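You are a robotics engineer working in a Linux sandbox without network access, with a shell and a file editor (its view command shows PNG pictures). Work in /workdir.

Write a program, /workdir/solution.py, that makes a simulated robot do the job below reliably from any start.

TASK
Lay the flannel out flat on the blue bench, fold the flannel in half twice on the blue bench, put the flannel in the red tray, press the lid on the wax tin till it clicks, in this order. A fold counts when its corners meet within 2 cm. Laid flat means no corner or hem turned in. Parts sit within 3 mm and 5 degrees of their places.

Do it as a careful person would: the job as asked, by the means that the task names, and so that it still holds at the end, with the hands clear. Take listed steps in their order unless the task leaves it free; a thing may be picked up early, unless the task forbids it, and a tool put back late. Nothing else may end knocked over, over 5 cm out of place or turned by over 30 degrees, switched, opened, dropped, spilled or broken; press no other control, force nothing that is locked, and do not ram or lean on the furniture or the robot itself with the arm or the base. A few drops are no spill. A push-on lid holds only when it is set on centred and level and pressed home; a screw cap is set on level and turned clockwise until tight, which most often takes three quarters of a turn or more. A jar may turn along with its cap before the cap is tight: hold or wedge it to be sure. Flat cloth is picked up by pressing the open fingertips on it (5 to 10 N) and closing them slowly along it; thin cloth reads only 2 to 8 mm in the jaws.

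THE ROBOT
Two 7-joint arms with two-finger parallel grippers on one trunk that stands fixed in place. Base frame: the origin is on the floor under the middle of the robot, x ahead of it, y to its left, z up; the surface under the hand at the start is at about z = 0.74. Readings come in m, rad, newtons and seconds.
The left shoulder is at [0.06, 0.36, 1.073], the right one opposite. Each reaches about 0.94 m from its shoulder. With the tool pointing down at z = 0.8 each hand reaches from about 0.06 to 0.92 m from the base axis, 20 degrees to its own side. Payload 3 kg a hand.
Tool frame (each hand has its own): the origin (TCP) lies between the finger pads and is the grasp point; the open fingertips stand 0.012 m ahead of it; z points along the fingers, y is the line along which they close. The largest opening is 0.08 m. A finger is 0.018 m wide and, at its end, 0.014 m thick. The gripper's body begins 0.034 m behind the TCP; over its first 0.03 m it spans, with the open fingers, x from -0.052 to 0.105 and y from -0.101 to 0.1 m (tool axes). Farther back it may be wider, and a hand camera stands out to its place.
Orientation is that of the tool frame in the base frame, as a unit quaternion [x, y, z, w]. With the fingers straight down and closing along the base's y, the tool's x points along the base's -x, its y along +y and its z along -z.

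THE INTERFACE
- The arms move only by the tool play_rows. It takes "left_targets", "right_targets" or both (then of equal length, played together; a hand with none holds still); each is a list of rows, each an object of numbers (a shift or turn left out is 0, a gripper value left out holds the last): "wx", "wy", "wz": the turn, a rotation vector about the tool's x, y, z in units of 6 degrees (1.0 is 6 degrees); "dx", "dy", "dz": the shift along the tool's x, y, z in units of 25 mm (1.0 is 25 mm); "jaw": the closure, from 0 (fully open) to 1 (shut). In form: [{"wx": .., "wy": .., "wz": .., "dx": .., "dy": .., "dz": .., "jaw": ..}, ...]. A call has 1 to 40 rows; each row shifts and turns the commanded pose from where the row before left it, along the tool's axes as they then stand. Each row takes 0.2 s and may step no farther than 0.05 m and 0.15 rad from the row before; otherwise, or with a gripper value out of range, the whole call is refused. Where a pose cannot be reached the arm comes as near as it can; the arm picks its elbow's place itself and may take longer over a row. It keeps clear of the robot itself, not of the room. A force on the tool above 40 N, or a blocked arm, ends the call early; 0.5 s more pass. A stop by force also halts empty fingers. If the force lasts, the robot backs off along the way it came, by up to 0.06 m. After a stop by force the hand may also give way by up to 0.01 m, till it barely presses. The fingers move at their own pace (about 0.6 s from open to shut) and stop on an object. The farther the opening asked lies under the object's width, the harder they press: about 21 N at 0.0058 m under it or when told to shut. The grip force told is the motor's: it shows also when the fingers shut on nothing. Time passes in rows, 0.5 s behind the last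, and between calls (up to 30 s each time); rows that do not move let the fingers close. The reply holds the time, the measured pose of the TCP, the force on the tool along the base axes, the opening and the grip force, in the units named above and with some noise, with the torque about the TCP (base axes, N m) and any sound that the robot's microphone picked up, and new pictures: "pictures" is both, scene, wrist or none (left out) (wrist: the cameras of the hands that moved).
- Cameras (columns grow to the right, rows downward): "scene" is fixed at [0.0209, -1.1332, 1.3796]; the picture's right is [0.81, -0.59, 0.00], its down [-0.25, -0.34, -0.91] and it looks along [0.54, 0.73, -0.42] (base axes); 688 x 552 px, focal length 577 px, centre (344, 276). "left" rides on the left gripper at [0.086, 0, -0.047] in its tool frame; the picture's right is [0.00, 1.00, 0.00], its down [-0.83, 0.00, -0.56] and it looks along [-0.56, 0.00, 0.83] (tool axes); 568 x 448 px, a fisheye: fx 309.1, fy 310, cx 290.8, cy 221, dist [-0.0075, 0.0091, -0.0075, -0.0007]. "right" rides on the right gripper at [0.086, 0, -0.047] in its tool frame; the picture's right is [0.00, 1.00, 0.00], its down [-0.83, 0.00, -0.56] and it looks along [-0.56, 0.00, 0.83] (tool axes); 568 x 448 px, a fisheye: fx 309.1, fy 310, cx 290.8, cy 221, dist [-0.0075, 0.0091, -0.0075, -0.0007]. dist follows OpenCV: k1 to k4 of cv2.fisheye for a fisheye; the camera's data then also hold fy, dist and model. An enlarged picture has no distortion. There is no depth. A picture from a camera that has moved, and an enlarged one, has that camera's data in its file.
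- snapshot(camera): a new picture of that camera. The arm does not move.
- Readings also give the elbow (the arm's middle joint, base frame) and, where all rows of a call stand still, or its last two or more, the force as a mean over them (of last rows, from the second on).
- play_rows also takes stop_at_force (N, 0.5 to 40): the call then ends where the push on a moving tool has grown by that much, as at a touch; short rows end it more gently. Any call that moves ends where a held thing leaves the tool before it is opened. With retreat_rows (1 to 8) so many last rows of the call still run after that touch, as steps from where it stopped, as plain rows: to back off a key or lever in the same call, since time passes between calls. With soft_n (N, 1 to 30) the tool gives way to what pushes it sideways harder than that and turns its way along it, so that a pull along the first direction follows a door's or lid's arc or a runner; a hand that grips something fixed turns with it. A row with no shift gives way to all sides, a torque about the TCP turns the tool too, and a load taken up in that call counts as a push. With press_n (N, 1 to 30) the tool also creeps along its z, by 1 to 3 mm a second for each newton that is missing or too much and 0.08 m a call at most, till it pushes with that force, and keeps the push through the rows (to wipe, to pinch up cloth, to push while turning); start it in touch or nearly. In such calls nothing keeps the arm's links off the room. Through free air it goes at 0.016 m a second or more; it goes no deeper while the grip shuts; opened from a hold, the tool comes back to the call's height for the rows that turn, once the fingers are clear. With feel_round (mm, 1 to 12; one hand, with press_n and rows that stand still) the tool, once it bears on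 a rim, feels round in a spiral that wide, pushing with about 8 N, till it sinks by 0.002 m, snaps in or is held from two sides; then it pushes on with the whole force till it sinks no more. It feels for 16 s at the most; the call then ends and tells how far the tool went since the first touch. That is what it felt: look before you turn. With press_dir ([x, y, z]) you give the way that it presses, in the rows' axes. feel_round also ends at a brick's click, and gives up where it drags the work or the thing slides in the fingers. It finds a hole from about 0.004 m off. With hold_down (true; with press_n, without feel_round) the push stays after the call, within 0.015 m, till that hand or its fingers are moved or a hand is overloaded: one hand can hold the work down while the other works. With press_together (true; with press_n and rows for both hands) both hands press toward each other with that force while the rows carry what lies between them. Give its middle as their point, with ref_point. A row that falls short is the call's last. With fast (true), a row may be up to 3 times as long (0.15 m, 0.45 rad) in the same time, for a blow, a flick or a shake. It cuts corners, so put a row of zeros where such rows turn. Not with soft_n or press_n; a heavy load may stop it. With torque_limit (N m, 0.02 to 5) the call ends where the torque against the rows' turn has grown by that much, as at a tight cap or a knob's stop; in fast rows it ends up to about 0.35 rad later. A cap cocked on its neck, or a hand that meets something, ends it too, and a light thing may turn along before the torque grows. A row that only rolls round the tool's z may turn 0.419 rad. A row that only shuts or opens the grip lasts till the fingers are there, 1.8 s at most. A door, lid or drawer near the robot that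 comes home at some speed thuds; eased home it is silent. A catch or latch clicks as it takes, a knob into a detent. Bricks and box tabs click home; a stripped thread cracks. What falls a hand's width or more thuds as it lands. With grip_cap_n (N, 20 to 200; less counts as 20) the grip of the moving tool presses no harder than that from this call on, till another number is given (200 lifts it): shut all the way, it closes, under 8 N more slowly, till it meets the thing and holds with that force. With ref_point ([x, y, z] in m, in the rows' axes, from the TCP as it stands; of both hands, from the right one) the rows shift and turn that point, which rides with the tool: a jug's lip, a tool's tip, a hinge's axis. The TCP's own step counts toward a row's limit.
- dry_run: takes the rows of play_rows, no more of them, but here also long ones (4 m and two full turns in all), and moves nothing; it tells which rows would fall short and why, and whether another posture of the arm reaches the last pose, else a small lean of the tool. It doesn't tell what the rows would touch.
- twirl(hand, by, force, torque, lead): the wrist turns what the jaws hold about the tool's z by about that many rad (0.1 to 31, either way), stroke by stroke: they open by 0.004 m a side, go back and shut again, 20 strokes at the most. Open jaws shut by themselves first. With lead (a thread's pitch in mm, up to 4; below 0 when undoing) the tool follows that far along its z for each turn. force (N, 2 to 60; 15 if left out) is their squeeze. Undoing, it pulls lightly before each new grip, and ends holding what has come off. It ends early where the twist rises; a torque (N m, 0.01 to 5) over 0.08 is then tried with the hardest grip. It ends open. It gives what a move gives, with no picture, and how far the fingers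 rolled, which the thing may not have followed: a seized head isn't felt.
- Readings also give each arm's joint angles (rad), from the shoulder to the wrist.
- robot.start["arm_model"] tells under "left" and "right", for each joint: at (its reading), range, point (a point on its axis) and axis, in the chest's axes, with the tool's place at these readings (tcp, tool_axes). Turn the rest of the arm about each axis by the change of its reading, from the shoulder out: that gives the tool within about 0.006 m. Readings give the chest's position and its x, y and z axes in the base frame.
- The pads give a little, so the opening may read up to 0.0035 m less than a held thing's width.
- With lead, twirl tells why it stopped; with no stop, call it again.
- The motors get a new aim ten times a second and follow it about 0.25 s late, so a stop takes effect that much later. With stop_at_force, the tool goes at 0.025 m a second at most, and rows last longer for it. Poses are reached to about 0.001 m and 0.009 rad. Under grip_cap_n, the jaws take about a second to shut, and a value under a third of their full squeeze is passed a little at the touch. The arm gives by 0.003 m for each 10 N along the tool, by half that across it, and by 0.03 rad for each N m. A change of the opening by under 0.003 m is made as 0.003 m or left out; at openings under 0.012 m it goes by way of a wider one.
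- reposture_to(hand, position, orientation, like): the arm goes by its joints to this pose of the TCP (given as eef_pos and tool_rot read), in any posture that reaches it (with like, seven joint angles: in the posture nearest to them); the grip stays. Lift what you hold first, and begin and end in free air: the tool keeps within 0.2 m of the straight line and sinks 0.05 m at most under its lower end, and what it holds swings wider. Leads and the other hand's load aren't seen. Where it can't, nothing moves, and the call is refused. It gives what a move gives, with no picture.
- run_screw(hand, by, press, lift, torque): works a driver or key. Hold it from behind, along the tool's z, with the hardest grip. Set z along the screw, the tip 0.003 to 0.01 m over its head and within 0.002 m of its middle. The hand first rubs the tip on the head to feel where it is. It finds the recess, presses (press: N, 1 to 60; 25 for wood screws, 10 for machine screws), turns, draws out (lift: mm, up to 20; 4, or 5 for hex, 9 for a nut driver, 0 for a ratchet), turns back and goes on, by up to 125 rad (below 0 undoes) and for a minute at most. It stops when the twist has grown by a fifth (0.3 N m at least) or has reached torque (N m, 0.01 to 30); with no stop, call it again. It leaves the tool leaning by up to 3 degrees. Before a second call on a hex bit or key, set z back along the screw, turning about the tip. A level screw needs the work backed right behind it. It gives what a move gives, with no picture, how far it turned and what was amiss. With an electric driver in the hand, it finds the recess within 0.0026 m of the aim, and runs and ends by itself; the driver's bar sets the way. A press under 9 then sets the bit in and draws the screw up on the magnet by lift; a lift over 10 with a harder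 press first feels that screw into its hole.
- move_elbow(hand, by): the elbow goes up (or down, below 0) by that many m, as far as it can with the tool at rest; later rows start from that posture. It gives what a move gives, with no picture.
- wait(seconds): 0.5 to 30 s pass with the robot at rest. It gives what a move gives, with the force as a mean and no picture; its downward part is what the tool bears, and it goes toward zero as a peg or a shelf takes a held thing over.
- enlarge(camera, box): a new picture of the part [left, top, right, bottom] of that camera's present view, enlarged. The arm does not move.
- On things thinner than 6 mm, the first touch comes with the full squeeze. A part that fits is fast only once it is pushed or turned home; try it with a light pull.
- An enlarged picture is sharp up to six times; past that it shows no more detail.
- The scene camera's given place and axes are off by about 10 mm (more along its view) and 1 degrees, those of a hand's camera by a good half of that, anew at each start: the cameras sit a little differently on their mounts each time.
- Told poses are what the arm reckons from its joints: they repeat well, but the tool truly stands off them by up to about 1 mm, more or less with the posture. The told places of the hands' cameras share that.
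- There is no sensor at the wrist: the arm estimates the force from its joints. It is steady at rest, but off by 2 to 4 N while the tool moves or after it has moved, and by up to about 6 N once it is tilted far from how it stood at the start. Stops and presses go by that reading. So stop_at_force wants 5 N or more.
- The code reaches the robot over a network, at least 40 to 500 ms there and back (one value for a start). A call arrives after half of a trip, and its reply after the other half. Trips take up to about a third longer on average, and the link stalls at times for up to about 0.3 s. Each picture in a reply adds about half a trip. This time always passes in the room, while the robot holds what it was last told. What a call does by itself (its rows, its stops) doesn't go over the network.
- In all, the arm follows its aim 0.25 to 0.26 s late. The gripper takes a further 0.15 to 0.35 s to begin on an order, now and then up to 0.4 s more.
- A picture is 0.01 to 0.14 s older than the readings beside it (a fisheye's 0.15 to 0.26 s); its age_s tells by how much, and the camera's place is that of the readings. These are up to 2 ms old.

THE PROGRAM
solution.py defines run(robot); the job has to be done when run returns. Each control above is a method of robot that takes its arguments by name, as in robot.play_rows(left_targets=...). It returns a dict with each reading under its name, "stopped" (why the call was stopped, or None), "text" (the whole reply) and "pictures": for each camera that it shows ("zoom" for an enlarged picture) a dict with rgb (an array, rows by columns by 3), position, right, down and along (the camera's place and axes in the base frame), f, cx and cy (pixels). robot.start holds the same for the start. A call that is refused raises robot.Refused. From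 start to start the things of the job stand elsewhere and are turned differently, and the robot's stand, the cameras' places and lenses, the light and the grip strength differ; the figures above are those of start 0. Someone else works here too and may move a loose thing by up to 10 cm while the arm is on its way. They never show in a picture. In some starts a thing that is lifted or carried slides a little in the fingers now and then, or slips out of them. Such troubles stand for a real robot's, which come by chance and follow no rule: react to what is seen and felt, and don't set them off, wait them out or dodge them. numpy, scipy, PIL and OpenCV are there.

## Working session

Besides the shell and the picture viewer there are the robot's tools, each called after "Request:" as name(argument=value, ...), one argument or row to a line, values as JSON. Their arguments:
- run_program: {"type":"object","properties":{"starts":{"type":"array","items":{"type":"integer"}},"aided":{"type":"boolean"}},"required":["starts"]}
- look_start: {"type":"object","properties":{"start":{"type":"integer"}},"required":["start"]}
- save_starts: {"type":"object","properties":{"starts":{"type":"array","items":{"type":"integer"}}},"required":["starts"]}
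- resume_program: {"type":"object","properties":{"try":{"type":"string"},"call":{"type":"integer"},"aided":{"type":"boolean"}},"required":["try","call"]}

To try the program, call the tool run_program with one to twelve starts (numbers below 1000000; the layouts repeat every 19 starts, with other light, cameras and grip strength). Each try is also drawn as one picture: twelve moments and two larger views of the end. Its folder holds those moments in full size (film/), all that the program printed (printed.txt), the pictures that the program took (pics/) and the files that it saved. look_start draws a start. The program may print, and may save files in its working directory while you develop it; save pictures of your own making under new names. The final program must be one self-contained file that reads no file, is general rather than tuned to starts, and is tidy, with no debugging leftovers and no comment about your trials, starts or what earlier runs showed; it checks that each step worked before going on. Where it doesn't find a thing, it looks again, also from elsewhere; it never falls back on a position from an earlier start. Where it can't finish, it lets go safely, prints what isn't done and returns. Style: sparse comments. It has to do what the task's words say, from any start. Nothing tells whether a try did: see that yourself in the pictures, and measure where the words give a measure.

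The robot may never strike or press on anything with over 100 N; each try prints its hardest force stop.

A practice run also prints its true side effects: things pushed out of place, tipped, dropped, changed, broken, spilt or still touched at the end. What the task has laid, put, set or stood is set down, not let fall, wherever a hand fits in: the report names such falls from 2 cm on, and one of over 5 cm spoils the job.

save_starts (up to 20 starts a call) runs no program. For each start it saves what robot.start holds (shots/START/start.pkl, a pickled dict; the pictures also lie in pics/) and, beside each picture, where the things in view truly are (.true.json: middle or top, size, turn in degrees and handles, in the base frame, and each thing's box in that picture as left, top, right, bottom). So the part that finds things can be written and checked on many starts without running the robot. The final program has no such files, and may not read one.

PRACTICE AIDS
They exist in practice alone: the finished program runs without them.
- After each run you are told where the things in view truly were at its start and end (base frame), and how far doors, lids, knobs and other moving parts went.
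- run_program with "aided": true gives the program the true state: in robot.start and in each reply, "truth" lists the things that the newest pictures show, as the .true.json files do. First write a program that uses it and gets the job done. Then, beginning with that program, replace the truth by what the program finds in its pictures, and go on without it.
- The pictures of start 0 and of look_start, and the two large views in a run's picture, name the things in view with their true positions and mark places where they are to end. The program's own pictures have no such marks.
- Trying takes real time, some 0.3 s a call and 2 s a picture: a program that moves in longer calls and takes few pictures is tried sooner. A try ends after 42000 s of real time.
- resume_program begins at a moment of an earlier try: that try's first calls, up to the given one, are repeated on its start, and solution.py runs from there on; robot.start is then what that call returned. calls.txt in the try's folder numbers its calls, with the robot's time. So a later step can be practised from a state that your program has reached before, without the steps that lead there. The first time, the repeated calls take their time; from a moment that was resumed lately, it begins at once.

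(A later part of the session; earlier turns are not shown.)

```bash
cd /workdir; cat src/a_core.py src/g_run.py
```

```text
"""Spread a flannel, fold it twice, put it in the tray and press the lid on the wax tin."""
from contextlib import suppress
from functools import cached_property
from itertools import product

import cv2
import numpy as np
from scipy.ndimage import gaussian_filter1d, maximum_filter1d
from scipy.optimize import least_squares
from scipy.spatial.transform import Rotation
import time, pickle  # DBG
LOG = open('log.txt', 'a')  # DBG
def log(*a): print(*a, file=LOG, flush=True)  # DBG
np.set_printoptions(precision=4, suppress=True, linewidth=200, legacy='1.25')  # DBG

HANDS = ('left', 'right')
SIDE = {'left': 1, 'right': -1}
SHOULDER = {'left': np.array([0.06, 0.36, 1.073]), 'right': np.array([0.06, -0.36, 1.073])}

BENCH, BENCH_DEPTH = 0.74, 0.675
TOUCH = BENCH + 0.014
HOVER, LOOK, HANG = 0.84, 1.08, 1.2
CLOTH = 0.33
PINCH, GATHER = 0.045, 0.021
TRAY_RIM, TRAY_FLOOR, TRAY_SIZE = 0.03, 0.004, 0.245
TIN_HEIGHT, TIN_RADIUS = 0.027, 0.026
LID_HEIGHT, LID_RADIUS, LID_RING = 0.012, 0.028, 0.019


class GiveUp(Exception):
    pass


class Mishap(Exception):
    """A step went wrong; the robot has to let go and look again."""


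# ---------------------------------------------------------------- geometry

def norm(v):
    return np.linalg.norm(v, axis=-1)


def unit(v):
    v = np.asarray(v, float)
    return v / (norm(v)[..., None] + 1e-12)


def cross(a, b):
    return a[..., 0] * b[..., 1] - a[..., 1] * b[..., 0]


def heading(degrees):
    a = np.radians(degrees)
    return np.stack([np.cos(a), np.sin(a)], -1)


def bearing(v):
    return np.degrees(np.arctan2(v[..., 1], v[..., 0]))


def wrap(angle, period=360.0):
    return (angle + period / 2) % period - period / 2


def fit_line(points):
    """Middle, direction (from first to last) and scatter of points."""
    middle = points.mean(0)
    _, s, vt = np.linalg.svd(points - middle, full_matrices=False)
    return middle, vt[0] * np.sign(vt[0] @ (points[-1] - points[0])), s[1] / np.sqrt(len(points))


def meet(a, b):
    return a[0] + a[1] * cross(b[0] - a[0], b[1]) / (cross(a[1], b[1]) + 1e-9)


def to_box(v, turn, size):
    """The signed distance to a rectangle from a point that lies v off its middle."""
    d = np.abs(v @ heading(np.array([turn, turn + 90])).T) - np.array(size) / 2
    return norm(np.maximum(d, 0)) + np.minimum(d.max(-1), 0)


def to_segment(p, a, b):
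    t = np.clip(((p - a) * (b - a)).sum(-1) / (((b - a) ** 2).sum(-1) + 1e-12), 0, 1)
    return norm(p - a - t[..., None] * (b - a))


# ---------------------------------------------------------------- arms

def pose(xy, z, yaw, lean=0.0):
    """Fingers down, or leaning ahead; at yaw 0 they close along y with the camera on the robot's side."""
    return np.array([xy[0], xy[1], z, yaw, lean], float)


def attitude(p, splay):
    return Rotation.from_euler('YZY', [-p[4], p[3], 180 - splay], degrees=True)


def spare_reach(hand, xy, z, lean=0.0):
    """How much farther the wrist could go from the shoulder, or toward it."""
    pointing = np.array([np.sin(np.radians(lean)), 0, -np.cos(np.radians(lean))])
    v = np.concatenate([xy, np.full(xy.shape[:-1] + (1,), z)], -1) - 0.207 * pointing - SHOULDER[hand]
    along = v @ pointing
    stretch = np.hypot(norm(v - along[..., None] * pointing) - 0.088, along)
    return np.minimum(0.715 - stretch, (stretch - 0.195) / 3)


def easy_yaw(hand, xy):
    """The yaw in the middle of the wrist's range."""
    return bearing(xy - SHOULDER[hand][:2]) - 45 * SIDE[hand]


def yaw_ok(hand, p):
    return abs(p[3] - easy_yaw(hand, p[:2])) <= 145


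def leaning(hand, p, spare=0.015):
    """The pose, leaning as far as the arm needs to reach it; less is allowed near the bench."""
    leans = np.outer(np.arange(0, np.interp(p[2] - TOUCH, [0.01, 0.04, 0.13], [1, 21, 41]), 2), [1, -1]).ravel()
    return np.r_[p[:4], max(leans, key=lambda lean: min(spare_reach(hand, p[:2], p[2], lean), spare))]


def body_gap(a, b):
    """The gap between two grippers' bodies and cameras, seen from above."""
    def boxes(p):
        x, y = -heading(p[3]), heading(p[3] + 90)
        return [p[:2] + np.array([u * x + v * y for u in us for v in (-w, w)])
                for us, w in (((-0.052, 0.04), 0.102), ((0.0, 0.11), 0.04))]
    axes = heading(np.array([a[3], a[3] + 90, b[3], b[3] + 90])).T
    return min(np.maximum((p @ axes).min(0) - (q @ axes).max(0), (q @ axes).min(0) - (p @ axes).max(0)).max()
               for p in boxes(a) for q in boxes(b))


def arm_gap(left, right):
    """The least distance from one hand to the other arm, seen from above; below 0 where the arms cross."""
    def beside(hand, shoulder, other):
        behind = ((other - hand) * unit(other - shoulder)).sum(-1)
        return to_segment(hand, shoulder, other) - 0.012 * np.clip(behind / 0.04, 0, 1)

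    sl, sr = (SHOULDER[h][:2] for h in HANDS)
    gap = np.minimum(beside(left, sr, right), beside(right, sl, left))
    return np.where((cross(right - sr, left - sr) > 0) | (cross(left - sl, right - sl) < 0), gap, -gap)


class Pair:
    """Two hands as one frame: middle, turn (0: the left hand lies along +y), span and each hand's yaw in it."""

    def __init__(self, middle, turn, span, yaws):
        self.middle, self.turn, self.span, self.yaws = np.array(middle[:2], float), turn, span, np.array(yaws, float)

    @classmethod
    def of(cls, left, right):
        turn = wrap(bearing(left[:2] - right[:2]) - 90)
        return cls((left[:2] + right[:2]) / 2, turn, norm(left[:2] - right[:2]), [left[3] - turn, right[3] - turn])

    def but(self, **changes):
        return Pair(**{**vars(self), **changes})

    def slack(self):
        """How much cloth the two pinches draw from between the hands."""
        return GATHER * np.abs(np.cos(np.radians(self.yaws))).sum()

    def gap(self):
        return body_gap(*self.at(0).values())

    def like(self, other):
        return all(norm(a[:2] - b[:2]) < 0.02 and abs(a[3] - b[3]) < 20 for a, b in zip(self.at(0).values(), other.at(0).values()))

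    def toward(self, other, share):
        return Pair(**{k: v + (vars(other)[k] - v) * share for k, v in vars(self).items()})

    def at(self, z):
        return {h: pose(self.middle + SIDE[h] * self.span / 2 * heading(self.turn + 90), z, self.turn + yaw)
                for h, yaw in zip(HANDS, self.yaws)}

    def clear(self):
        left, right = self.at(0).values()
        return self.gap() > 0.01 and arm_gap(left[:2], right[:2]) > 0.128 and yaw_ok('left', left) and yaw_ok('right', right)

    def sweep(self, other, z, other_z):
        """Poses on the way to another pair."""
        turns = np.abs(other.turn - self.turn + np.r_[0, other.yaws - self.yaws])
        shifts = [norm(a[:3] - b[:3]) for a, b in zip(self.at(z).values(), other.at(other_z).values())]
        n = int(max(turns.max() / 8, max(shifts) / 0.043)) + 1
        return [self.toward(other, k / n).at(z + (other_z - z) * k / n) for k in range(1, n + 1)]


class Arms:
    def __init__(self, robot):
        self.robot = robot
        self.state = dict(robot.start)
        self.clicked = False
        # Tilts both hands toward their cameras, which keeps the wrists apart over a narrow span.
        self.splay = 0.0
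        self.count = 0  # DBG

    def call(self, name, **arguments):
        t = time.time()  # DBG
        try:
            reply = getattr(self.robot, name)(**arguments)
        except self.robot.Refused as refusal:
            log('REFUSED', name, refusal)  # DBG
            raise Mishap(f'a move was refused ({refusal})') from None
        self.state.update(reply)
        self.clicked |= any(sound in reply['text'] for sound in ('heard: snap', 'heard: click'))
        self.count += 1  # DBG
        s = self.state  # DBG
        log(f"#{self.count} {name} t={s['t']} real={time.time() - t:.1f} stop={str(reply.get('stopped'))[:150]}", *[f"{h[0]}:{self.pose(h)} F{s[h + '_contact_force']} w{s[h + '_grip_width']} g{s[h + '_gripper_force']}" for h in HANDS], *[np.round(s[h + '_joint angles'], 1) for h in HANDS if reply['pictures'] or name == 'reposture_to'])  # DBG
        max(s[h + '_contact_force'][2] for h in HANDS) > 3.5 and min(self.place(h)[2] for h in HANDS) < 0.775 and log('    TORQUE', *[s[h + '_ft_torque'] for h in HANDS])  # DBG
        [log('    TRUE', o['own_corners'], o['lies_open'], o['top_z']) for o in reply.get('truth') or [] if o['name'] == 'flannel' and reply['pictures']]  # DBG
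        [log('    TEXT', l[:300]) for l in reply['text'].splitlines() if any(w in l for w in ('sound', 'click', 'thud', 'heard', 'felt', 'short', 'slid'))]  # DBG
        self.truth = {**getattr(self, 'truth', {}), **{o['name']: o for o in reply.get('truth') or []}}  # DBG
        return reply

    def place(self, hand):
        return np.array(self.state[hand + '_eef_pos'], float)

    def rotation(self, hand):
        return Rotation.from_quat(self.state[hand + '_tool_rot'])

    def width(self, hand):
        return self.state[hand + '_grip_width']

    def force(self, hand):
        return np.array(self.state[hand + '_contact_force'], float)

    def pose(self, hand):
        upright = self.rotation(hand) * Rotation.from_euler('y', self.splay, degrees=True)
        pointing = upright.apply([0, 0, 1])
        lean = np.degrees(np.arctan2(pointing[0], -pointing[2]))
        closing = (Rotation.from_euler('y', lean, degrees=True) * upright).apply([0, 1, 0])
        easy = easy_yaw(hand, self.place(hand)[:2])
        return np.r_[self.place(hand), wrap(bearing(closing) - 90 - easy) + easy, lean]

    def above(self, hand, z):
        """The hand's pose, raised to z if it is lower."""
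        p = self.pose(hand)
        return np.r_[p[:2], max(p[2], z), p[3:]]

    def pair(self):
        return Pair.of(*map(self.pose, HANDS))

    def height(self):
        return np.mean([self.place(h)[2] for h in HANDS])

    def rows(self, path, step=0.047, twist=8.3):
        """Rows for each hand along a list of {hand: pose}."""
        last = {h: self.pose(h) for h in path[0]}
        at = {h: (self.place(h), self.rotation(h)) for h in last}
        rows = {h: [] for h in last}
        for goal in path:
            n = max(max(norm(goal[h][:3] - last[h][:3]) / step, norm(goal[h][3:] - last[h][3:]) / twist) for h in last)
            n = max(1, int(np.ceil(n)))
            for h in last:
                for k in range(1, n + 1):
                    p = last[h] + (goal[h] - last[h]) * k / n
                    back = at[h][1].inv()
                    shift = back.apply(p[:3] - at[h][0]) / 0.025
                    turn = (back * attitude(p, self.splay)).as_rotvec(degrees=True) / 6
                    turn *= min(1, 1.03 * twist / 6 / (norm(turn) + 1e-9))
                    rows[h].append(dict(zip(('dx', 'dy', 'dz', 'wx', 'wy', 'wz'), map(float, (*shift, *turn)))))
                    at[h] = (p[:3], at[h][1] * Rotation.from_rotvec(turn * 6, degrees=True))
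            last = goal
        return rows

    def play(self, rows, pictures=None, **options):
        n = len(next(iter(rows.values())))
        for first in range(0, n, 40):
            if pictures and first + 40 >= n:
                options['pictures'] = pictures
            reply = self.call('play_rows', **{h + '_targets': r[first:first + 40] for h, r in rows.items()}, **options)
            if reply['stopped']:
                break
        return reply

    def move(self, *path, step=0.047, opening=None, rest=0, spare=0.015, **options):
        """Goes along a list of {hand: pose}; the reply counts as stopped where the hands fell short."""
        rows = self.rows([{h: leaning(h, p, spare) for h, p in goal.items()} for goal in path], step)
        for r in rows.values():
            r += [dict(dx=0.0) for _ in range(rest)]
            if opening is not None:
                r[0]['jaw'] = closure(opening)
        reply = self.play(rows, **options)
        if not reply['stopped'] and max(norm(self.place(h) - p[:3]) for h, p in path[-1].items()) > 0.015:
            reply = {**reply, 'stopped': 'an arm fell short'}
        return reply

    def can(self, *path):
        """Whether the arms would get along a path."""
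        path = path[::-(len(path) // 36 + 1)][::-1]
        rows = self.rows([{h: leaning(h, p) for h, p in goal.items()} for goal in path], 1.0, 170)
        reply = self.robot.dry_run(**{h + '_targets': r for h, r in rows.items()})
        self.count += 1  # DBG
        log(f'#{self.count} dry', len(path), reply['text'][:230].replace('\n', ' | '))  # DBG
        return 'fall short' not in reply['text']

    def elbows_out(self):
        """Turns the shoulders outward, which keeps the forearms apart; the hands stay where they are."""
        for hand in HANDS:
            angles = np.array(self.state[hand + '_joint angles'], float)
            turn = -SIDE[hand] * np.radians(bearing(self.place(hand) - SHOULDER[hand])) - 0.8 - angles[0]
            if abs(turn) > 0.3:
                with suppress(Mishap):
                    self.call('reposture_to', hand=hand, like=(angles + [turn, 0, -turn, 0, 0, 0, 0]).tolist(),
                              position=self.place(hand).tolist(), orientation=self.rotation(hand).as_quat().tolist())

    def part(self):
        """Moves the hands away from each other, one at a time, the one that reaches farther first."""
        for hand in sorted(HANDS, key=lambda h: -norm(self.place(h) - SHOULDER[h])):
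            outward = heading(bearing(self.place(hand) - SHOULDER[hand]) + 100 * SIDE[hand])
            self.move({hand: self.pose(hand) + np.r_[0.04 * outward, 0.03, 0, 0]})

    def stay(self, hands, rows, **options):
        return self.play({h: [dict(dx=0.0)] * rows for h in hands}, **options)

    def jaws(self, hands, opening, **options):
        return self.play({h: [dict(jaw=closure(opening))] for h in hands}, **options)

    def jaws_beside(self, hands, opening, side, step=0.005):
        """Opens or shuts the jaws while the finger on one side stays where it is."""
        n = int(max(abs(opening - self.width(h)) for h in hands) / step) + 1
        rows = {}
        for h in hands:
            shift = np.sign(self.rotation(h).apply([0, 1, 0])[:2] @ side) * (self.width(h) - max(opening, 0.004)) / 2
            openings = np.r_[np.linspace(self.width(h), opening, n + 1)[1:], opening]
            rows[h] = [dict(jaw=closure(o), dy=float(shift / n / 0.025 * (k > 0))) for k, o in enumerate(openings)]
        return self.play(rows, grip_cap_n=200)

    def slide(self, places, force):
        """Slides pressed fingertips to new places."""
        shifts = {h: np.r_[p[:2] - self.place(h)[:2], 0] for h, p in places.items()}
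        n = int(max(map(norm, shifts.values())) / 0.005)
        if n:
            steps = {h: self.rotation(h).inv().apply(shift) / 0.025 / n for h, shift in shifts.items()}
            self.play({h: [dict(dx=float(d[0]), dy=float(d[1]))] * n for h, d in steps.items()}, press_n=force)


def closure(opening):
    return float(np.clip(1 - opening / 0.08, 0, 1))


def run(robot):
    cell = Cell(robot)
    job = None
    try:
        cell.begin()
        for kind in (Flannel, Lid):
            job = kind(cell)
            job.do()
    except (GiveUp, Mishap) as trouble:
        print(f'Stopped: {trouble}. Not done: {", ".join(job.undone() if job else STEPS)}.')
        with suppress(GiveUp, Mishap):
            if job:
                job.let_go()
            cell.arms.move(*cell.route(cell.arms.pair(), LOOK))
    else:
        print('The flannel lies folded in the tray and the lid has clicked home.')
```

```bash
cd /workdir; cat src/e_job.py | sed -n 1,330p
```

```text
# ---------------------------------------------------------------- looking round

class Cell:
    """The robot at its bench: moves the empty hands about and keeps track of what stands where."""

    def __init__(self, robot):
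        self.arms = Arms(robot)
        self.mounts = dict.fromkeys(HANDS)
        self.bench = None
        self.spot = np.array([0.55, -0.11])

    def views(self, reply):
        return [View(reply['pictures'][h], h, self.mounts[h]) for h in HANDS if h in reply['pictures']]

    def route(self, pair, z):
        """The empty hands' way to a pair, by way of a wider span where they would meet."""
        now, height = self.arms.pair(), self.arms.height()
        path, safe = [], max(height, HOVER)
        if min(self.arms.place(h)[2] for h in HANDS) < HOVER - 0.01:
            path.append(now.at(safe))
        direct = now.sweep(pair, safe, z)
        if min(body_gap(*poses.values()) for poses in direct) > min(0.02, pair.gap() - 0.001):
            return path + direct
        first, second = (p.but(span=max(p.span, 0.27)) for p in (now, pair))
        return path + now.sweep(first, safe, safe) + first.sweep(second, safe, z) + second.sweep(pair, z, z)

    def look(self, pair, z=LOOK, opening=PINCH):
        for tries_left in (2, 1, 0):
            reply = self.arms.move(*self.route(pair, z), rest=1, opening=opening, pictures='wrist')
            if not (reply['stopped'] and tries_left):
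                break
            self.arms.part()
        return self.views(reply if reply['pictures'] else self.arms.stay(HANDS, 1, pictures='wrist'))

    def begin(self):
        first = self.views(self.arms.state)
        wide = self.look(Pair([0.40, -0.1], 0, 0.56, [0, 0]), 1.12)
        turned = self.look(Pair(self.spot, 0, 0.3, [-90, 90]))
        self.mounts = calibrate(first + wide + turned)
        self.bench = Bench(near_edge(wide, turned))
        self.bench.update(wide + turned)
        self.find_things()
        log('BENCH', self.bench.edge, self.bench.tray, self.bench.tin, self.bench.lid)  # DBG
        pickle.dump((self.mounts, BENCH, self.bench.edge, self.bench.tray, self.bench.tin, self.bench.lid), open('cal.pkl', 'wb'))  # DBG

    def find_things(self):
        bench = self.bench
        for x, y in ((0.40, -0.1), (0.55, -0.15), (0.45, 0.0), (0.5, -0.25)):
            if all(thing is not None for thing in (bench.tray, bench.tin, bench.lid)):
                return
            bench.update(self.look(Pair([x, y], 0, 0.6, [0, 0]), 1.14))
        if bench.tray is None:
            raise GiveUp('the tray is not to be seen')

    def survey(self, thickness=0.002):
        """The flannel as it lies, seen whole from above."""
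        for shift in ((0, 0), (0, 0), (0, 0.15), (0, -0.3), (-0.12, 0.15), (0.2, 0)):
            self.spot = np.clip(self.spot + shift, [0.4, -0.3], [0.62, 0.25])
            views = self.look(Pair(self.spot, 0, 0.3, [-90, 90]))
            self.bench.update(views)
            if self.bench.tray is None:
                self.find_things()
            cloth = Cloth(views, BENCH + thickness, self.bench.tin)
            if cloth.area > 0.003:
                self.spot = cloth.middle
                if cloth.whole:
                    self.arms.elbows_out()
                    return cloth
        raise GiveUp('the flannel is not to be seen whole')


# ---------------------------------------------------------------- the flannel

LOOSE, FLAT, HALF, QUARTER, STOWED = range(-1, 4)
RIM, HEM, WHOLE_HEM = range(3)
STEPS = ('laying the flannel flat', 'the first fold', 'the second fold', 'putting it in the tray', 'pressing the lid on')
ROUNDS = 60
# Where the hands pull the hanging flannel taut.
LEVEL, SPREAD_HEIGHT = dict(middle=[0.55, -0.1], turn=0), TOUCH + 0.37
# The jaws' openings for taking up a middle line and a crease.
FOLD_PINCH, SWEEP = 0.037, 0.046
# How far the fingers keep from a crease and from a stack of hems.
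CREASE, STACK = 0.0055, 0.02


class Flannel:
    def __init__(self, cell):
        self.cell, self.arms, self.bench = cell, cell.arms, cell.bench
        self.stage = LOOSE
        self.last_hold = self.last_line = self.crease = self.hem_hand = None
        self.may_repeat = self.stuck = self.wiped = self.pinched = self.lifted = False
        self.doubled = self.crumpled = self.curled = self.tucked = 0
        self.missed = []
        self.one_layer = self.alarm = None

    # Handling

    def press(self, hands, force):
        """Presses the fingertips down till they sink no farther."""
        arms = self.arms
        for _ in range(6):
            before = {h: arms.place(h)[2] for h in hands}
            arms.stay(hands, 3, press_n=force)
            if all(z - arms.place(h)[2] < 0.0006 and arms.force(h)[2] > 0.4 * force for h, z in before.items()):
                break

    def touch_down(self, poses, force):
        self.arms.move(poses, step=0.005, stop_at_force=9)
        self.press(poses, force)

    def reach_down(self, pair, hands, force):
        """From above a pair's place, sets the fingertips on the cloth."""
        reply = self.arms.move(*({h: pair.at(TOUCH + z)[h] for h in hands} for z in (0.04, 0.02, 0.012)))
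        if not reply['stopped']:
            self.touch_down({h: pair.at(TOUCH)[h] for h in hands}, force)
        if reply['stopped'] or max(self.arms.place(h)[2] for h in hands) > TOUCH + 0.018:
            self.missed += [pair.at(0)[h][:2] for h in hands]
            raise Mishap('something is in the way of the fingers')

    def hover(self, pair, cloth, opening):
        views = self.cell.look(pair, HOVER, opening)
        # A tall heap can look moved from close by, so the same lie is not doubted twice.
        doubted = self.alarm is not None and norm(cloth.middle - self.alarm) < 0.003
        if not (doubted or cloth.still_there(views, 0.018 if self.stage == LOOSE else 0.007)):
            self.alarm = cloth.middle
            raise Mishap('the flannel has moved')

    def narrowed(self, pair):
        """The pair drawn in by as much as its pinches will take up."""
        return pair.but(span=pair.span - min(pair.slack(), max(pair.gap() - 0.014, 0)))

    def approach(self, pair):
        return self.cell.route(pair, HOVER) + [pair.at(TOUCH), self.narrowed(pair).at(TOUCH)]

    def shut_along(self, hands, force):
        """Closes the pressed fingertips slowly along the cloth; returns the hands that stay empty."""
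        arms = self.arms
        for _ in range(3):
            if min(arms.force(h)[2] for h in hands) < force / 2:
                self.press(hands, force)
            steps = int(max(map(arms.width, hands)) / 0.007)
            rows = {h: [dict(jaw=closure(o * (o > 0.016))) for o in np.linspace(arms.width(h), 0, steps + 2)[1:]] for h in hands}
            if not arms.play(rows, grip_cap_n=20)['stopped']:
                break
        return [h for h in hands if h not in self.holding()]

    def pinch(self, pair, cloth, hands=HANDS, force=7, opening=PINCH):
        """Presses the open fingertips on the cloth and takes it up; returns the pair at which they hold it."""
        arms, spots = self.arms, pair.at(0)
        self.hover(pair, cloth, opening)
        self.reach_down(pair, hands, force)
        if len(hands) == 2:
            pair = self.narrowed(pair)
            arms.slide(pair.at(0), force)
        empty = self.shut_along(hands, force)
        # A miss may have shifted the cloth, so a middle line is not pinched again blindly.
        for _ in range(2):
            if empty and self.stage == LOOSE:
                log('AGAIN', empty)  # DBG
                arms.move({h: pair.at(TOUCH + 0.015)[h] for h in empty})
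                arms.jaws(empty, opening)
                self.touch_down({h: pair.at(TOUCH)[h] for h in empty}, force + 2)
                empty = self.shut_along(empty, force + 2)
        self.pinched = len(empty) < len(hands)
        arms.move({h: pair.at(TOUCH + 0.025)[h] for h in hands})
        empty = [h for h in hands if h not in self.holding()]
        if empty:
            self.missed += [spots[h][:2] for h in empty]
            raise Mishap('a pinch has missed')
        return pair

    def grip_crease(self, hands):
        """Shuts the jaws; fails where a stiff bit of crease props them open, for then the inner layer would drop out."""
        self.arms.jaws(hands, 0, grip_cap_n=20)
        if max(map(self.arms.width, hands)) > 0.009:
            raise Mishap('the crease is wedged in the jaws')

    def pinch_layers(self, pair, cloth):
        """One hand lifts the crease, which raises an arch in both open hems; the other takes that arch."""
        arms = self.arms
        first, second = sorted(HANDS, key=lambda h: -pair.at(0)[h][:2] @ self.crease)

        def heights(*z):
            return {h: pair.at(TOUCH + z)[h] for h, z in zip((first, second), z)}

        self.hem_hand = second
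        self.pinch(pair, cloth, [first], 8)
        log('FIRST', arms.width(first), self.one_layer)  # DBG
        arms.move(heights(0.04, 0.015))
        arms.move(heights(0.055, 0.015), step=0.02)
        arms.play({second: [dict(jaw=closure(o)) for o in (0.038, 0.031, 0.024, 0.017, 0.0105, 0.0105, 0.0105)]}, grip_cap_n=200)
        # Pressing down with the jaws not quite shut seats the outer layer on the inner one.
        arms.move(heights(0.012, 0.01), step=0.02)
        arms.move(heights(0.003, 0.003), step=0.005, stop_at_force=9)
        self.press([second], 6)
        self.grip_crease([second])
        self.carry(heights(0.06, 0.06))
        log('LAYERS', first, arms.width(first), arms.width(second), self.one_layer)  # DBG
        self.check_layers([second])

    def check_layers(self, hands):
        if min(map(self.arms.width, hands)) < 1.25 * self.one_layer:
            raise Mishap('the lower layer has stayed behind')

    def holding(self):
        return [h for h in HANDS if 0.0012 < self.arms.width(h) < 0.015]

    def carry(self, *path, **options):
        """Moves the held cloth along a path; goes on with the wrists farther apart where the arms block each other."""
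        arms, hand = self.arms, next(iter(path[0]))
        self.lifted |= max(p[2] for p in path[-1].values()) > TOUCH + 0.07
        for _ in range(3):
            spots = np.array([arms.place(hand)] + [goal[hand][:3] for goal in path])
            reply = arms.move(*path, **options)
            if not set(path[0]) <= set(self.holding()):
                raise Mishap('a hand has lost the flannel')
            if not reply['stopped'] or 'stop_at_force' in options:
                return reply
            if max(norm(arms.force(h)) for h in HANDS) > 12:
                break
            log('GO ON', reply['stopped'])  # DBG
            path = path[to_segment(arms.place(hand), spots[:-1], spots[1:]).argmin():]
            arms.splay += 3 * (arms.splay > 0)
        raise Mishap(reply['stopped'])

    def tighten(self, pair, z):
        """Widens the span till the cloth is taut; returns the pair at which it just is."""
        self.carry(pair.but(span=0.45).at(z), step=0.005, stop_at_force=6)
        left, right = (self.arms.force(h)[:2] @ heading(pair.turn + 90) for h in HANDS)
        pull = max(right - left, 0) / 2
        log('TAUT', self.arms.pair().span, pull, 'was', pair.span)  # DBG
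        return pair.but(span=max(self.arms.pair().span - 0.003 - min(pull / 700, 0.02), pair.span - 0.004))

    def track(self, end, way, profile):
        """(pair, z) on the way to a pair's place; the profile lists (distance to go, height)."""
        return [(end.but(middle=end.middle - way * heading(end.turn) * d), TOUCH + z) for d, z in profile]

    def to_edge(self, end):
        """How far back from a pair's place both hands are off the bench."""
        return (end.middle[0] - self.bench.edge + abs(heading(end.turn)[1]) * end.span / 2) / heading(end.turn)[0]

    def path(self, pair, z, track):
        return pair.sweep(track[0][0], z, track[0][1]) + [p.at(z) for p, z in track[1:]]

    def lay(self, track, step):
        """Drags the hanging cloth down along a track."""
        self.carry(*self.path(self.arms.pair(), self.arms.height(), track[:1]), rest=3)
        self.carry(*(p.at(z) for p, z in track[1:]), step=step)

    def leave_crease(self, ahead, tip_over):
        """Opens the leading fingers alone; tipping the crease over with the others evens the layers out."""
        arms = self.arms
        arms.jaws_beside(HANDS, 0.03, -ahead)
        start = {h: arms.pose(h) for h in HANDS}
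        if tip_over:
            arms.move(*({h: p + np.r_[d * ahead, z, 0, 0] for h, p in start.items()} for d, z in ((0.012, 0), (0.022, -0.008))),
                      step=0.006, stop_at_force=12)
        arms.move({h: arms.pose(h) + [0, 0, 0.06, 0, 0] for h in HANDS})

    def smooth_out(self, pair):
        """Lets go with the fingertips pressed down and slides them on, which draws the pinched ridges flat."""
        self.arms.jaws(HANDS, 0.013)
        self.touch_down(self.arms.pair().at(TOUCH), 7)
        self.arms.jaws(HANDS, PINCH + 0.01)
        self.arms.slide(pair.at(0), 7)

    def lay_aside(self):
        """Lets the flannel hang from one hand and draws it out to a strip on a free part of the bench."""
        arms = self.arms
        hand = max(self.holding(), key=lambda h: arms.place(h)[0])
        free = HANDS[hand == 'left']
        start, end = self.bench.free_line(hand)
        log('STRIP', hand, start, end)  # DBG
        self.cell.spot, self.last_hold, self.last_line = (start + end) / 2, None, None
        yaw, aside = easy_yaw(hand, self.cell.spot), np.array([0.36, 0.52 * SIDE[free]])
        arms.jaws([free], PINCH)
        for _ in range(4):
            if not arms.move({free: arms.above(free, HOVER + 0.05)}, {free: pose(aside, LOOK, easy_yaw(free, aside))})['stopped']:
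                arms.move({hand: arms.above(hand, HANG - 0.1)}, {hand: pose(start, HANG, yaw)}, rest=2)
                if norm(arms.place(hand)[:2] - start) < 0.06:
                    arms.move({hand: pose(end + 0.02 * unit(start - end), TOUCH + 0.04, yaw)},
                              {hand: pose(end, TOUCH + 0.015, yaw)}, step=0.035)
                if not self.holding() or arms.place(hand)[2] < TOUCH + 0.045:
                    return
            arms.part()
        if arms.place(hand)[0] < self.bench.edge + 0.08:
            raise GiveUp('the arms are blocked')

    def let_go(self):
        """Sets down what the hands still hold."""
        arms = self.arms
        if self.holding() and self.lifted:
            self.lay_aside()
        high = [h for h in self.holding() if arms.place(h)[2] > TOUCH + 0.02]
        if high:
            arms.move({h: np.r_[arms.place(h)[:2], TOUCH + 0.012, arms.pose(h)[3], 0] for h in high}, stop_at_force=12)
        if min(map(arms.width, HANDS)) < PINCH - 0.005:
            arms.jaws(HANDS, PINCH)

    # Spreading

    def fresh(self, spot):
        return all(norm(spot - miss) > 0.018 for miss in self.missed[-6:])

    def holds(self, cloth):
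        """Holds as (kind, whether it was held last, grasp, other grasp), the best first."""
        found = [(merit - 1, RIM, a, b) for merit, a, b in rim_holds(cloth)]
        if cloth.area > 0.25 * CLOTH ** 2:
            found += [(merit, HEM, a, b) for merit, a, b in hem_holds(cloth)]
            found += [(merit, WHOLE_HEM, a, b) for merit, a, b in whole_hem_holds(cloth)]
        ranked = []
        for merit, kind, a, b in found:
            # The edge that was held last may be a fold; hems run from the point that hung lowest.
            away = 0.2
            if self.last_line is not None:
                first, second = self.last_line
                away = max(abs(cross(grasp[0] - first, unit(second - first))) for grasp in (a, b))
            again = away < 0.06
            repeat = self.may_repeat and kind == WHOLE_HEM and cloth.area > 0.88 * CLOTH ** 2
            if self.fresh(a[0]) and self.fresh(b[0]) and (repeat or not again):
                # Close to a shoulder, the arm presses unsteadily.
                cramped = min(norm(grasp[0] - shoulder[:2]) for grasp in (a, b) for shoulder in SHOULDER.values()) < 0.38
                ranked.append((merit - 0.25 * again - 0.2 * cramped + 0.4 * away * (kind != WHOLE_HEM), kind, again, a, b))
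        return [hold[1:] for hold in sorted(ranked, key=lambda hold: -hold[0])]

    def lifting(self, pair):
        return [pair.at(TOUCH + 0.06), pair.at(TOUCH + 0.12)] + pair.sweep(pair.but(**LEVEL), TOUCH + 0.12, SPREAD_HEIGHT)
```

```bash
cd /workdir; cat src/e_job.py | sed -n 331,640p
```

```text
    def choose_hold(self, cloth):
        """The best pair to pinch with that the arms can take, its kind and whether it was held last."""
        tried = []
        for kind, again, a, b in self.holds(cloth):
            pair = self.bench.fitting(cloth, a, b)
            if pair is None or len(tried) > 12 or any(pair.like(other) for other in tried):
                continue
            if self.arms.can(*self.approach(pair), *self.lifting(self.narrowed(pair))):
                log('HOLD', ('rim', 'hem', 'whole')[kind], 'again' * bool(again), a, b, pair.turn, pair.span, pair.yaws, 'h %.0f/%.0f' % tuple(1e3 * cloth.height_near(g[0]) for g in (a, b)))  # DBG
                return pair, kind, again
            tried.append(pair)
        return None, None, False

    def shake_out(self, cloth):
        """Lifts the flannel with one hand, so that it falls open, and lays it down anew."""
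        grasps = [grasp for _, grasp in sorted(rim_grasps(cloth), key=lambda found: -found[0]) if self.fresh(grasp[0])]
        for spot, closing in grasps:
            for hand in sorted(HANDS, key=lambda h: -spare_reach(h, spot, TOUCH)):
                yaws = [wrap(bearing(closing) - 90 + 70 * SIDE[h], 180) - 70 * SIDE[h] if h == hand else -90 * SIDE[h] for h in HANDS]
                pair = Pair(spot - [0, SIDE[hand] * 0.14], 0, 0.28, yaws)
                if spare_reach(hand, spot, TOUCH) > 0 and self.bench.fingers_fit(pair.at(0)[hand]) and pair.clear():
                    self.draw(cloth, pair)  # DBG
                    log('HOLD shake', hand)  # DBG
                    self.pinch(pair, cloth, [hand])
                    self.stuck, self.lifted = False, True
                    return self.let_go()
        raise GiveUp('the flannel is out of reach')

    def plan_wipe(self, corners):
        """The hand that wipes the first corner out along a hem, and the pairs at which it begins and ends."""
        for way, wiper in product((1, -1), HANDS):
            out, inward = unit(corners[0] - corners[way]), unit(corners[-way] - corners[0])
            first, last = (Pair.of(*(pose(corners[0] + 0.016 * inward - out * (back if h == wiper else 0.24), 0, 0) for h in HANDS))
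                           .but(yaws=[-90, 90]) for back in (0.05, -0.012))
            spots = [p[:2] for pair in (first, last) for p in pair.at(0).values()]
            if (abs(first.turn) < 115 and self.bench.in_reach(last.at(TOUCH)) and self.bench.grid.read(self.bench.finger_room, spots).min() > 0.017
                    and self.arms.can(*self.cell.route(first, HOVER), first.at(TOUCH), last.at(TOUCH))):
                return wiper, first, last
        return None

    def wipe(self, cloth, wiper, first, last):
        """Holds the flannel down with one hand and slides the other's shut fingertips over a corner."""
        arms = self.arms
        self.draw(cloth, first)  # DBG
        log('HOLD wipe', wiper, last.at(0))  # DBG
        self.wiped = True
        self.hover(first, cloth, 0.0)
        self.reach_down(first, HANDS, 7)
        arms.stay([HANDS[wiper == 'left']], 4, press_n=16, hold_down=True)
        arms.slide({wiper: last.at(0)[wiper]}, 7)
        arms.move({h: arms.above(h, TOUCH + 0.03) for h in HANDS})

    def spreading_track(self, end, way, over_edge):
        """Draws the hanging cloth over the bench's edge, or else lets it touch down with the longest run-up."""
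        across = abs(np.sin(np.radians(end.yaws))).min()
        last = 0.02 + (GATHER + 0.01) * across
        landing = [(last + 0.02 - 0.028 * across, 0.035), (last, 0.008)]
        to_edge = self.to_edge(end)
        if over_edge:
            gap = to_edge + 0.05
            return self.track(end, way, [(gap, 0.37), (gap, 0.25), (gap, 0.14), (gap - 0.05, 0.12), (gap - 0.15, 0.075)] + landing)
        for run_up in np.arange(0.48 if way < 0 else min(0.44, to_edge + 0.01), 0.2, -0.01):
            track = self.track(end, way, [(run_up, 0.325), (0.3 * run_up + 0.7 * last, 0.125)] + landing)
            if self.bench.in_reach(track[0][0].at(track[0][1])):
                break
        return track

    def spread(self, cloth, turn_over=False):
        """Lifts the flannel with both hands, pulls it taut and lays it out behind them."""
        pair, kind, again = (None, None, False) if self.stuck else self.choose_hold(cloth)
        if pair is None:
            return self.shake_out(cloth)
        self.draw(cloth, pair)  # DBG
        # Only with the same face up does the held hem come to lie flat.
        same_face = -int(np.sign((cloth.middle - pair.middle) @ heading(pair.turn)))
        way = -same_face if turn_over else 1 if kind == RIM else same_face
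        turn_over and log('HOLD over')  # DBG
        over_edge = way > 0 and (kind != RIM or cloth.area > 0.62 * CLOTH ** 2)
        pair = self.pinch(pair, cloth)
        self.carry(*self.lifting(pair))
        level = self.tighten(pair.but(**LEVEL), SPREAD_HEIGHT)
        lead = BESIDE + GATHER * abs(np.sin(np.radians(pair.yaws))).min()
        trailing = [(CLOTH - lead - BESIDE, s * 0.13) for s in (1, -1)]
        for end in (site for span in np.arange(level.span, 0.12, -0.04) for site in self.bench.sites(
                level.but(span=span), (CLOTH, CLOTH), [0, 4, -4, 8, -8, 13, -13, 19, -19], way, trailing, 0.3, lead, 0.15, (-0.05, 0))):
            track = self.spreading_track(end, way, over_edge)
            if self.arms.can(*self.path(level, SPREAD_HEIGHT, track)):
                break
        else:
            raise Mishap('no room to spread the flannel')
        log('LAY way', way, 'edge' * bool(over_edge), end.middle, end.turn, 'from', track[0][0].middle)  # DBG
        self.lay(track, 0.03)
        if kind == RIM or turn_over:
            self.arms.jaws(HANDS, PINCH)
        else:
            self.smooth_out(end.but(span=end.span + end.slack() + 0.006))
        self.cell.spot = end.middle - way * heading(end.turn) * 0.15
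        self.last_hold, self.last_line = kind, [self.arms.place(h)[:2] for h in HANDS]
        self.may_repeat = kind == WHOLE_HEM and not (again or turn_over)
        self.missed, self.wiped = [], False

    def straighten(self, cloth):
        """Wipes out a corner that stands up, brings one that stays tucked under to the top, or else spreads the flannel anew."""
        corners = turned_corner(cloth)
        if corners is None:
            return self.spread(cloth)
        if cloth.curl(corners[0])[1] < STANDING:
            self.tucked += 1
            return self.spread(cloth, turn_over=self.tucked % 2 == 0)
        stroke = None if self.wiped else self.plan_wipe(corners)
        return self.wipe(cloth, *stroke) if stroke else self.spread(cloth)

    # Folding

    def folding_track(self, end):
        """Drawn over the bench's edge, the layers stay taut and their corners come on last."""
        edge = self.to_edge(end)
        return self.track(end, 1, [(edge + 0.04, 0.2), (edge + 0.04, 0.125), (edge + 0.035, 0.06), (edge, 0.04),
                                   (edge - 0.05, 0.022), (edge - 0.1, 0.013), (0, 0.013)])

    def middle_holds(self, cloth, corners):
        """Pairs on a middle line of the piece, the best first."""
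        middles = (corners + np.roll(corners, -1, 0)) / 2
        found = []
        for k in range(4) if self.stage == FLAT else (0, 2):
            ends = middles[k], middles[k - 2]
            inward = unit(ends[1] - ends[0])
            inside = [CREASE if self.stage == HALF and way @ self.crease < 0 else BESIDE for way in (inward, -inward)]
            pair = Pair.of(pose(ends[0] + inside[0] * inward, 0, 0), pose(ends[1] - inside[1] * inward, 0, 0)).but(yaws=[-90, 90])
            poses = pair.at(TOUCH)
            if (abs(pair.turn) < 105 and arm_gap(*(p[:2] for p in poses.values())) > 0.055
                    and self.bench.in_reach(poses) and all(map(self.bench.fingers_fit, poses.values()))):
                # This corner will lie on top in the end, where nothing keeps a curl down.
                top = corners[norm(corners - ends[0] + CLOTH / 2 * heading(pair.turn)).argmin()]
                curl = sum(cloth.curl(top)) if self.stage == FLAT else 0
                found.append((max(curl, 0.008) + 3e-5 * abs(pair.turn + 10), pair))
        return [pair for _, pair in sorted(found, key=lambda hold: hold[0])]

    def plan_fold(self, cloth, corners):
        """The pair that takes the piece's middle line and the track along which it is laid down."""
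        half = CLOTH / 2
        for pair in self.middle_holds(cloth, corners):
            if self.stage == FLAT:
                width, splays, then = CLOTH, (0,), [(-0.05, 0), (half, 0)]
            else:
                width, splays, then = half, (9, 12), [(0, s * pair.span / 2) for s in (1, -1)]
            sites = self.bench.sites(pair, (half, width), [0, 4, -4], 1, then, 0.7, 0.02, 0.4, (-0.15, 0.03))
            for self.arms.splay, end in product(splays, sites):
                track = self.folding_track(end)
                if self.arms.can(*self.approach(pair), pair.at(TOUCH + 0.2), *self.path(pair, TOUCH + 0.2, track)):
                    return pair, track
        self.arms.splay = 0
        return None, None

    def fold(self, cloth, corners):
        """Lifts the piece by its middle line, so that both halves hang together, and lays it down."""
        pair, track = self.plan_fold(cloth, corners)
        if pair is None:
            self.stage = LOOSE
            return self.spread(cloth)
        self.draw(cloth, pair)  # DBG
        log('HOLD fold', self.stage, pair.middle, pair.turn, 'to', track[-1][0].middle, track[-1][0].turn)  # DBG
        if self.stage == FLAT:
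            self.pinch(pair, cloth, HANDS, 8, FOLD_PINCH)
            self.one_layer = max(map(self.arms.width, HANDS))
        else:
            self.pinch_layers(pair, cloth)
        self.carry(pair.at(TOUCH + 0.2), step=0.035)
        self.lay(track, 0.02)
        end = track[-1][0]
        self.crease = heading(end.turn)
        self.leave_crease(self.crease, self.stage == FLAT)
        self.cell.spot = end.middle - self.crease * CLOTH / 4
        self.last_hold, self.last_line = None, [p[:2] for p in end.at(0).values()]

    # Stowing

    def tray_track(self, pair, shift):
        """Drawn over the tray's near rim, the layers stay taut; the fingers stop short of its far wall."""
        middle, turn = self.bench.tray
        end = pair.but(middle=middle + (0.168 - TRAY_SIZE / 2) * heading(turn) + shift * heading(turn + 90), turn=turn)
        return self.track(end, 1, [(0.203, 0.19), (0.203, 0.15), (0.168, 0.14), (0.128, 0.105), (0.088, 0.06),
                                   (0.048, 0.04), (0.018, 0.022), (0, 0.017)])

    def plan_stow(self, corners):
        """The pair at both ends of the last crease, and the shift along the tray's rim that the arms can follow."""
        sides = np.roll(corners, -1, 0) - corners
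        k = np.argmax(heading(bearing(sides) - 90) @ self.crease)
        turn = wrap(bearing(sides[k]) - 90)
        middle = corners[k] + sides[k] / 2 - CREASE * heading(turn) - SIDE[self.hem_hand] * (STACK - 0.009) / 2 * unit(sides[k])
        pair = Pair(middle, turn, norm(sides[k]) - STACK - 0.009, [-90, 90])
        for shift, self.arms.splay in product((0, -0.014) if all(map(self.bench.fingers_fit, pair.at(0).values())) else (), (6, 9, 12, 15)):
            track = self.tray_track(pair, shift)
            if self.arms.can(*self.approach(pair), pair.at(TOUCH + 0.19), *self.path(pair, TOUCH + 0.19, track)):
                return pair, shift
        raise GiveUp('the tray is out of reach')

    def take_crease(self, pair, cloth):
        """One finger of each hand holds the packet down while the other sweeps its last crease up."""
        arms, back = self.arms, -heading(pair.turn)
        self.hover(pair, cloth, SWEEP)
        self.reach_down(pair, HANDS, 5)
        self.pinched = True
        arms.jaws_beside(HANDS, 0.018, back, 0.004)
        arms.move({h: arms.pose(h) + [0, 0, 0.008, 0, 0] for h in HANDS})
        arms.jaws(HANDS, 0.0105)
        self.grip_crease(HANDS)
        pair = pair.but(middle=arms.pair().middle)
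        lift = [(0.003, 0.03), (0.03, 0.09), (0.08, 0.14), (0.1, 0.19)]
        self.carry(*(pair.but(middle=pair.middle + d * back).at(TOUCH + z) for d, z in lift), step=0.03)
        log('CREASE', arms.width('left'), arms.width('right'), self.one_layer)  # DBG
        self.check_layers(HANDS)

    def stow(self, cloth, corners):
        arms, bench = self.arms, self.bench
        bench.tray = None
        self.cell.find_things()
        pair, shift = self.plan_stow(corners)
        self.draw(cloth, pair)  # DBG
        log('HOLD stow', pair.middle, pair.turn, shift, arms.splay)  # DBG
        self.take_crease(pair, cloth)
        for _ in range(3):
            tray, track = bench.tray, self.tray_track(pair, shift)
            reply = self.carry(*self.path(arms.pair(), arms.height(), track[:1]), rest=3, pictures='wrist')
            bench.update_tray(self.cell.views(reply))
            if bench.tray is None or norm(bench.tray[0] - tray[0]) < 0.015:
                break
        if bench.tray is None:
            raise Mishap('the tray has moved')
        self.carry(*(p.at(z) for p, z in track[1:]), step=0.02)
        self.leave_crease(heading(tray[1]), True)
        self.cell.spot = tray[0]

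    def stack(self, corners):
        """The packet's corner at which the flannel's own four corners lie."""
        return corners[np.argmax(corners @ [-1, SIDE[self.hem_hand]])]

    def assess(self, cloth):
        """How far the flannel has come, and its corners."""
        in_tray = self.bench.to_tray(cloth.line).max() < -0.003
        for stage in sorted({FLAT, max(self.stage, FLAT), self.stage + 1}, reverse=True):
            corners = folded(cloth, min(stage, QUARTER))
            if corners is None or in_tray != (stage == STOWED) or corners[:, 0].min() < self.bench.edge - 0.003:
                continue
            # A corner that stands up may keep its curl however often it is wiped or laid anew.
            if stage == FLAT and not corners_out(cloth, corners, 0.0012 * (self.curled + 3 * self.wiped)):
                self.curled += 1
                break
            if stage >= QUARTER and norm(cloth.line - self.stack(corners)).min() > 0.0078:
                break
            return stage, corners
        return LOOSE, None

    def step(self, cloth, corners):
        if self.stage == QUARTER:
            self.stow(cloth, corners)
        elif self.stage > LOOSE:
            self.fold(cloth, corners)
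        else:
            self.straighten(cloth)

    def take_stock(self, cloth):
        """Sets the stage, and notes when the layers cling together so that they have to be shaken apart."""
        self.stage, corners = self.assess(cloth)
        small = self.stage == LOOSE and cloth.area < 0.56 * CLOTH ** 2
        self.doubled = (self.doubled + (self.last_hold in (HEM, WHOLE_HEM))) * small
        self.crumpled = (self.crumpled + 1) * small
        if self.doubled > 2 or self.crumpled > 7:
            self.stuck, self.doubled, self.crumpled = True, 0, 0
        self.last_hold, self.pinched, self.lifted = None, False, False
        return corners

    def undone(self):
        return STEPS[self.stage + 1:]

    def do(self):
        for _ in range(ROUNDS):
            self.arms.splay = 0
            cloth = self.cell.survey(0.002 * max(1, self.stage + 2))
            corners = self.take_stock(cloth)
            log('STAGE', self.stage, 'call', self.arms.count, 'area %.2f' % (cloth.area / CLOTH ** 2))  # DBG
            if self.stage == STOWED:
                self.draw(cloth)  # DBG
                return
            try:
                self.step(cloth, corners)
            except Mishap as mishap:
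                log('MISHAP', mishap)  # DBG
                # The outline does not show whether the layers have shifted.
                if self.pinched:
                    self.stage = LOOSE
                self.let_go()
        cloth = self.cell.survey(); self.draw(cloth); folded(cloth, 0)  # DBG
        raise GiveUp('the flannel would not come right')

    def draw(self, cloth, pair=None):  # DBG
        self.drawn = getattr(self, 'drawn', 0) + 1  # DBG
        g = Grid([0.25, -0.48 + 0.17 * (self.stage == STOWED)], [0.9, 0.25 + 0.17 * (self.stage == STOWED)], 0.0013)  # DBG
        v = cloth.views[0]  # DBG
        im = g.warp(v, cloth.z, v.rgb)[0][..., ::-1].copy()  # DBG
        at = lambda p: tuple(int(round(a)) for a in g.cell(p))  # DBG
        [cv2.circle(im, at(p), 0, (0, 0, 0)) for p in cloth.line[::4]]  # DBG
        [cv2.putText(im, '%d' % t.angle, at(t.point), 0, 0.45, (0, 255, 0) if t.square else (255, 255, 255)) for t in cloth.tips]  # DBG
        [cv2.line(im, *map(at, fingertips(p)), (0, 0, 255) if h == 'right' else (255, 0, 0), 2) for h, p in (pair.at(0).items() if pair else [])]  # DBG
        [cv2.drawMarker(im, at(np.array(p)), (255, 0, 255), cv2.MARKER_CROSS, 7) for p in self.arms.truth.get('flannel', {}).get('own_corners', [])]  # DBG
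        cv2.imwrite('d%02d_%03d.png' % (self.drawn, self.arms.count), im)  # DBG
        log('STATE', self.drawn, 'call', self.arms.count, 'area %.2f' % (cloth.area / CLOTH ** 2), [(round(t.angle), round(t.blunt * 1e3, 1), round(t.wavy * 1e3, 2), t.square and (cloth.hem(t, -1), cloth.hem(t, 1))) for t in cloth.tips])  # DBG
```

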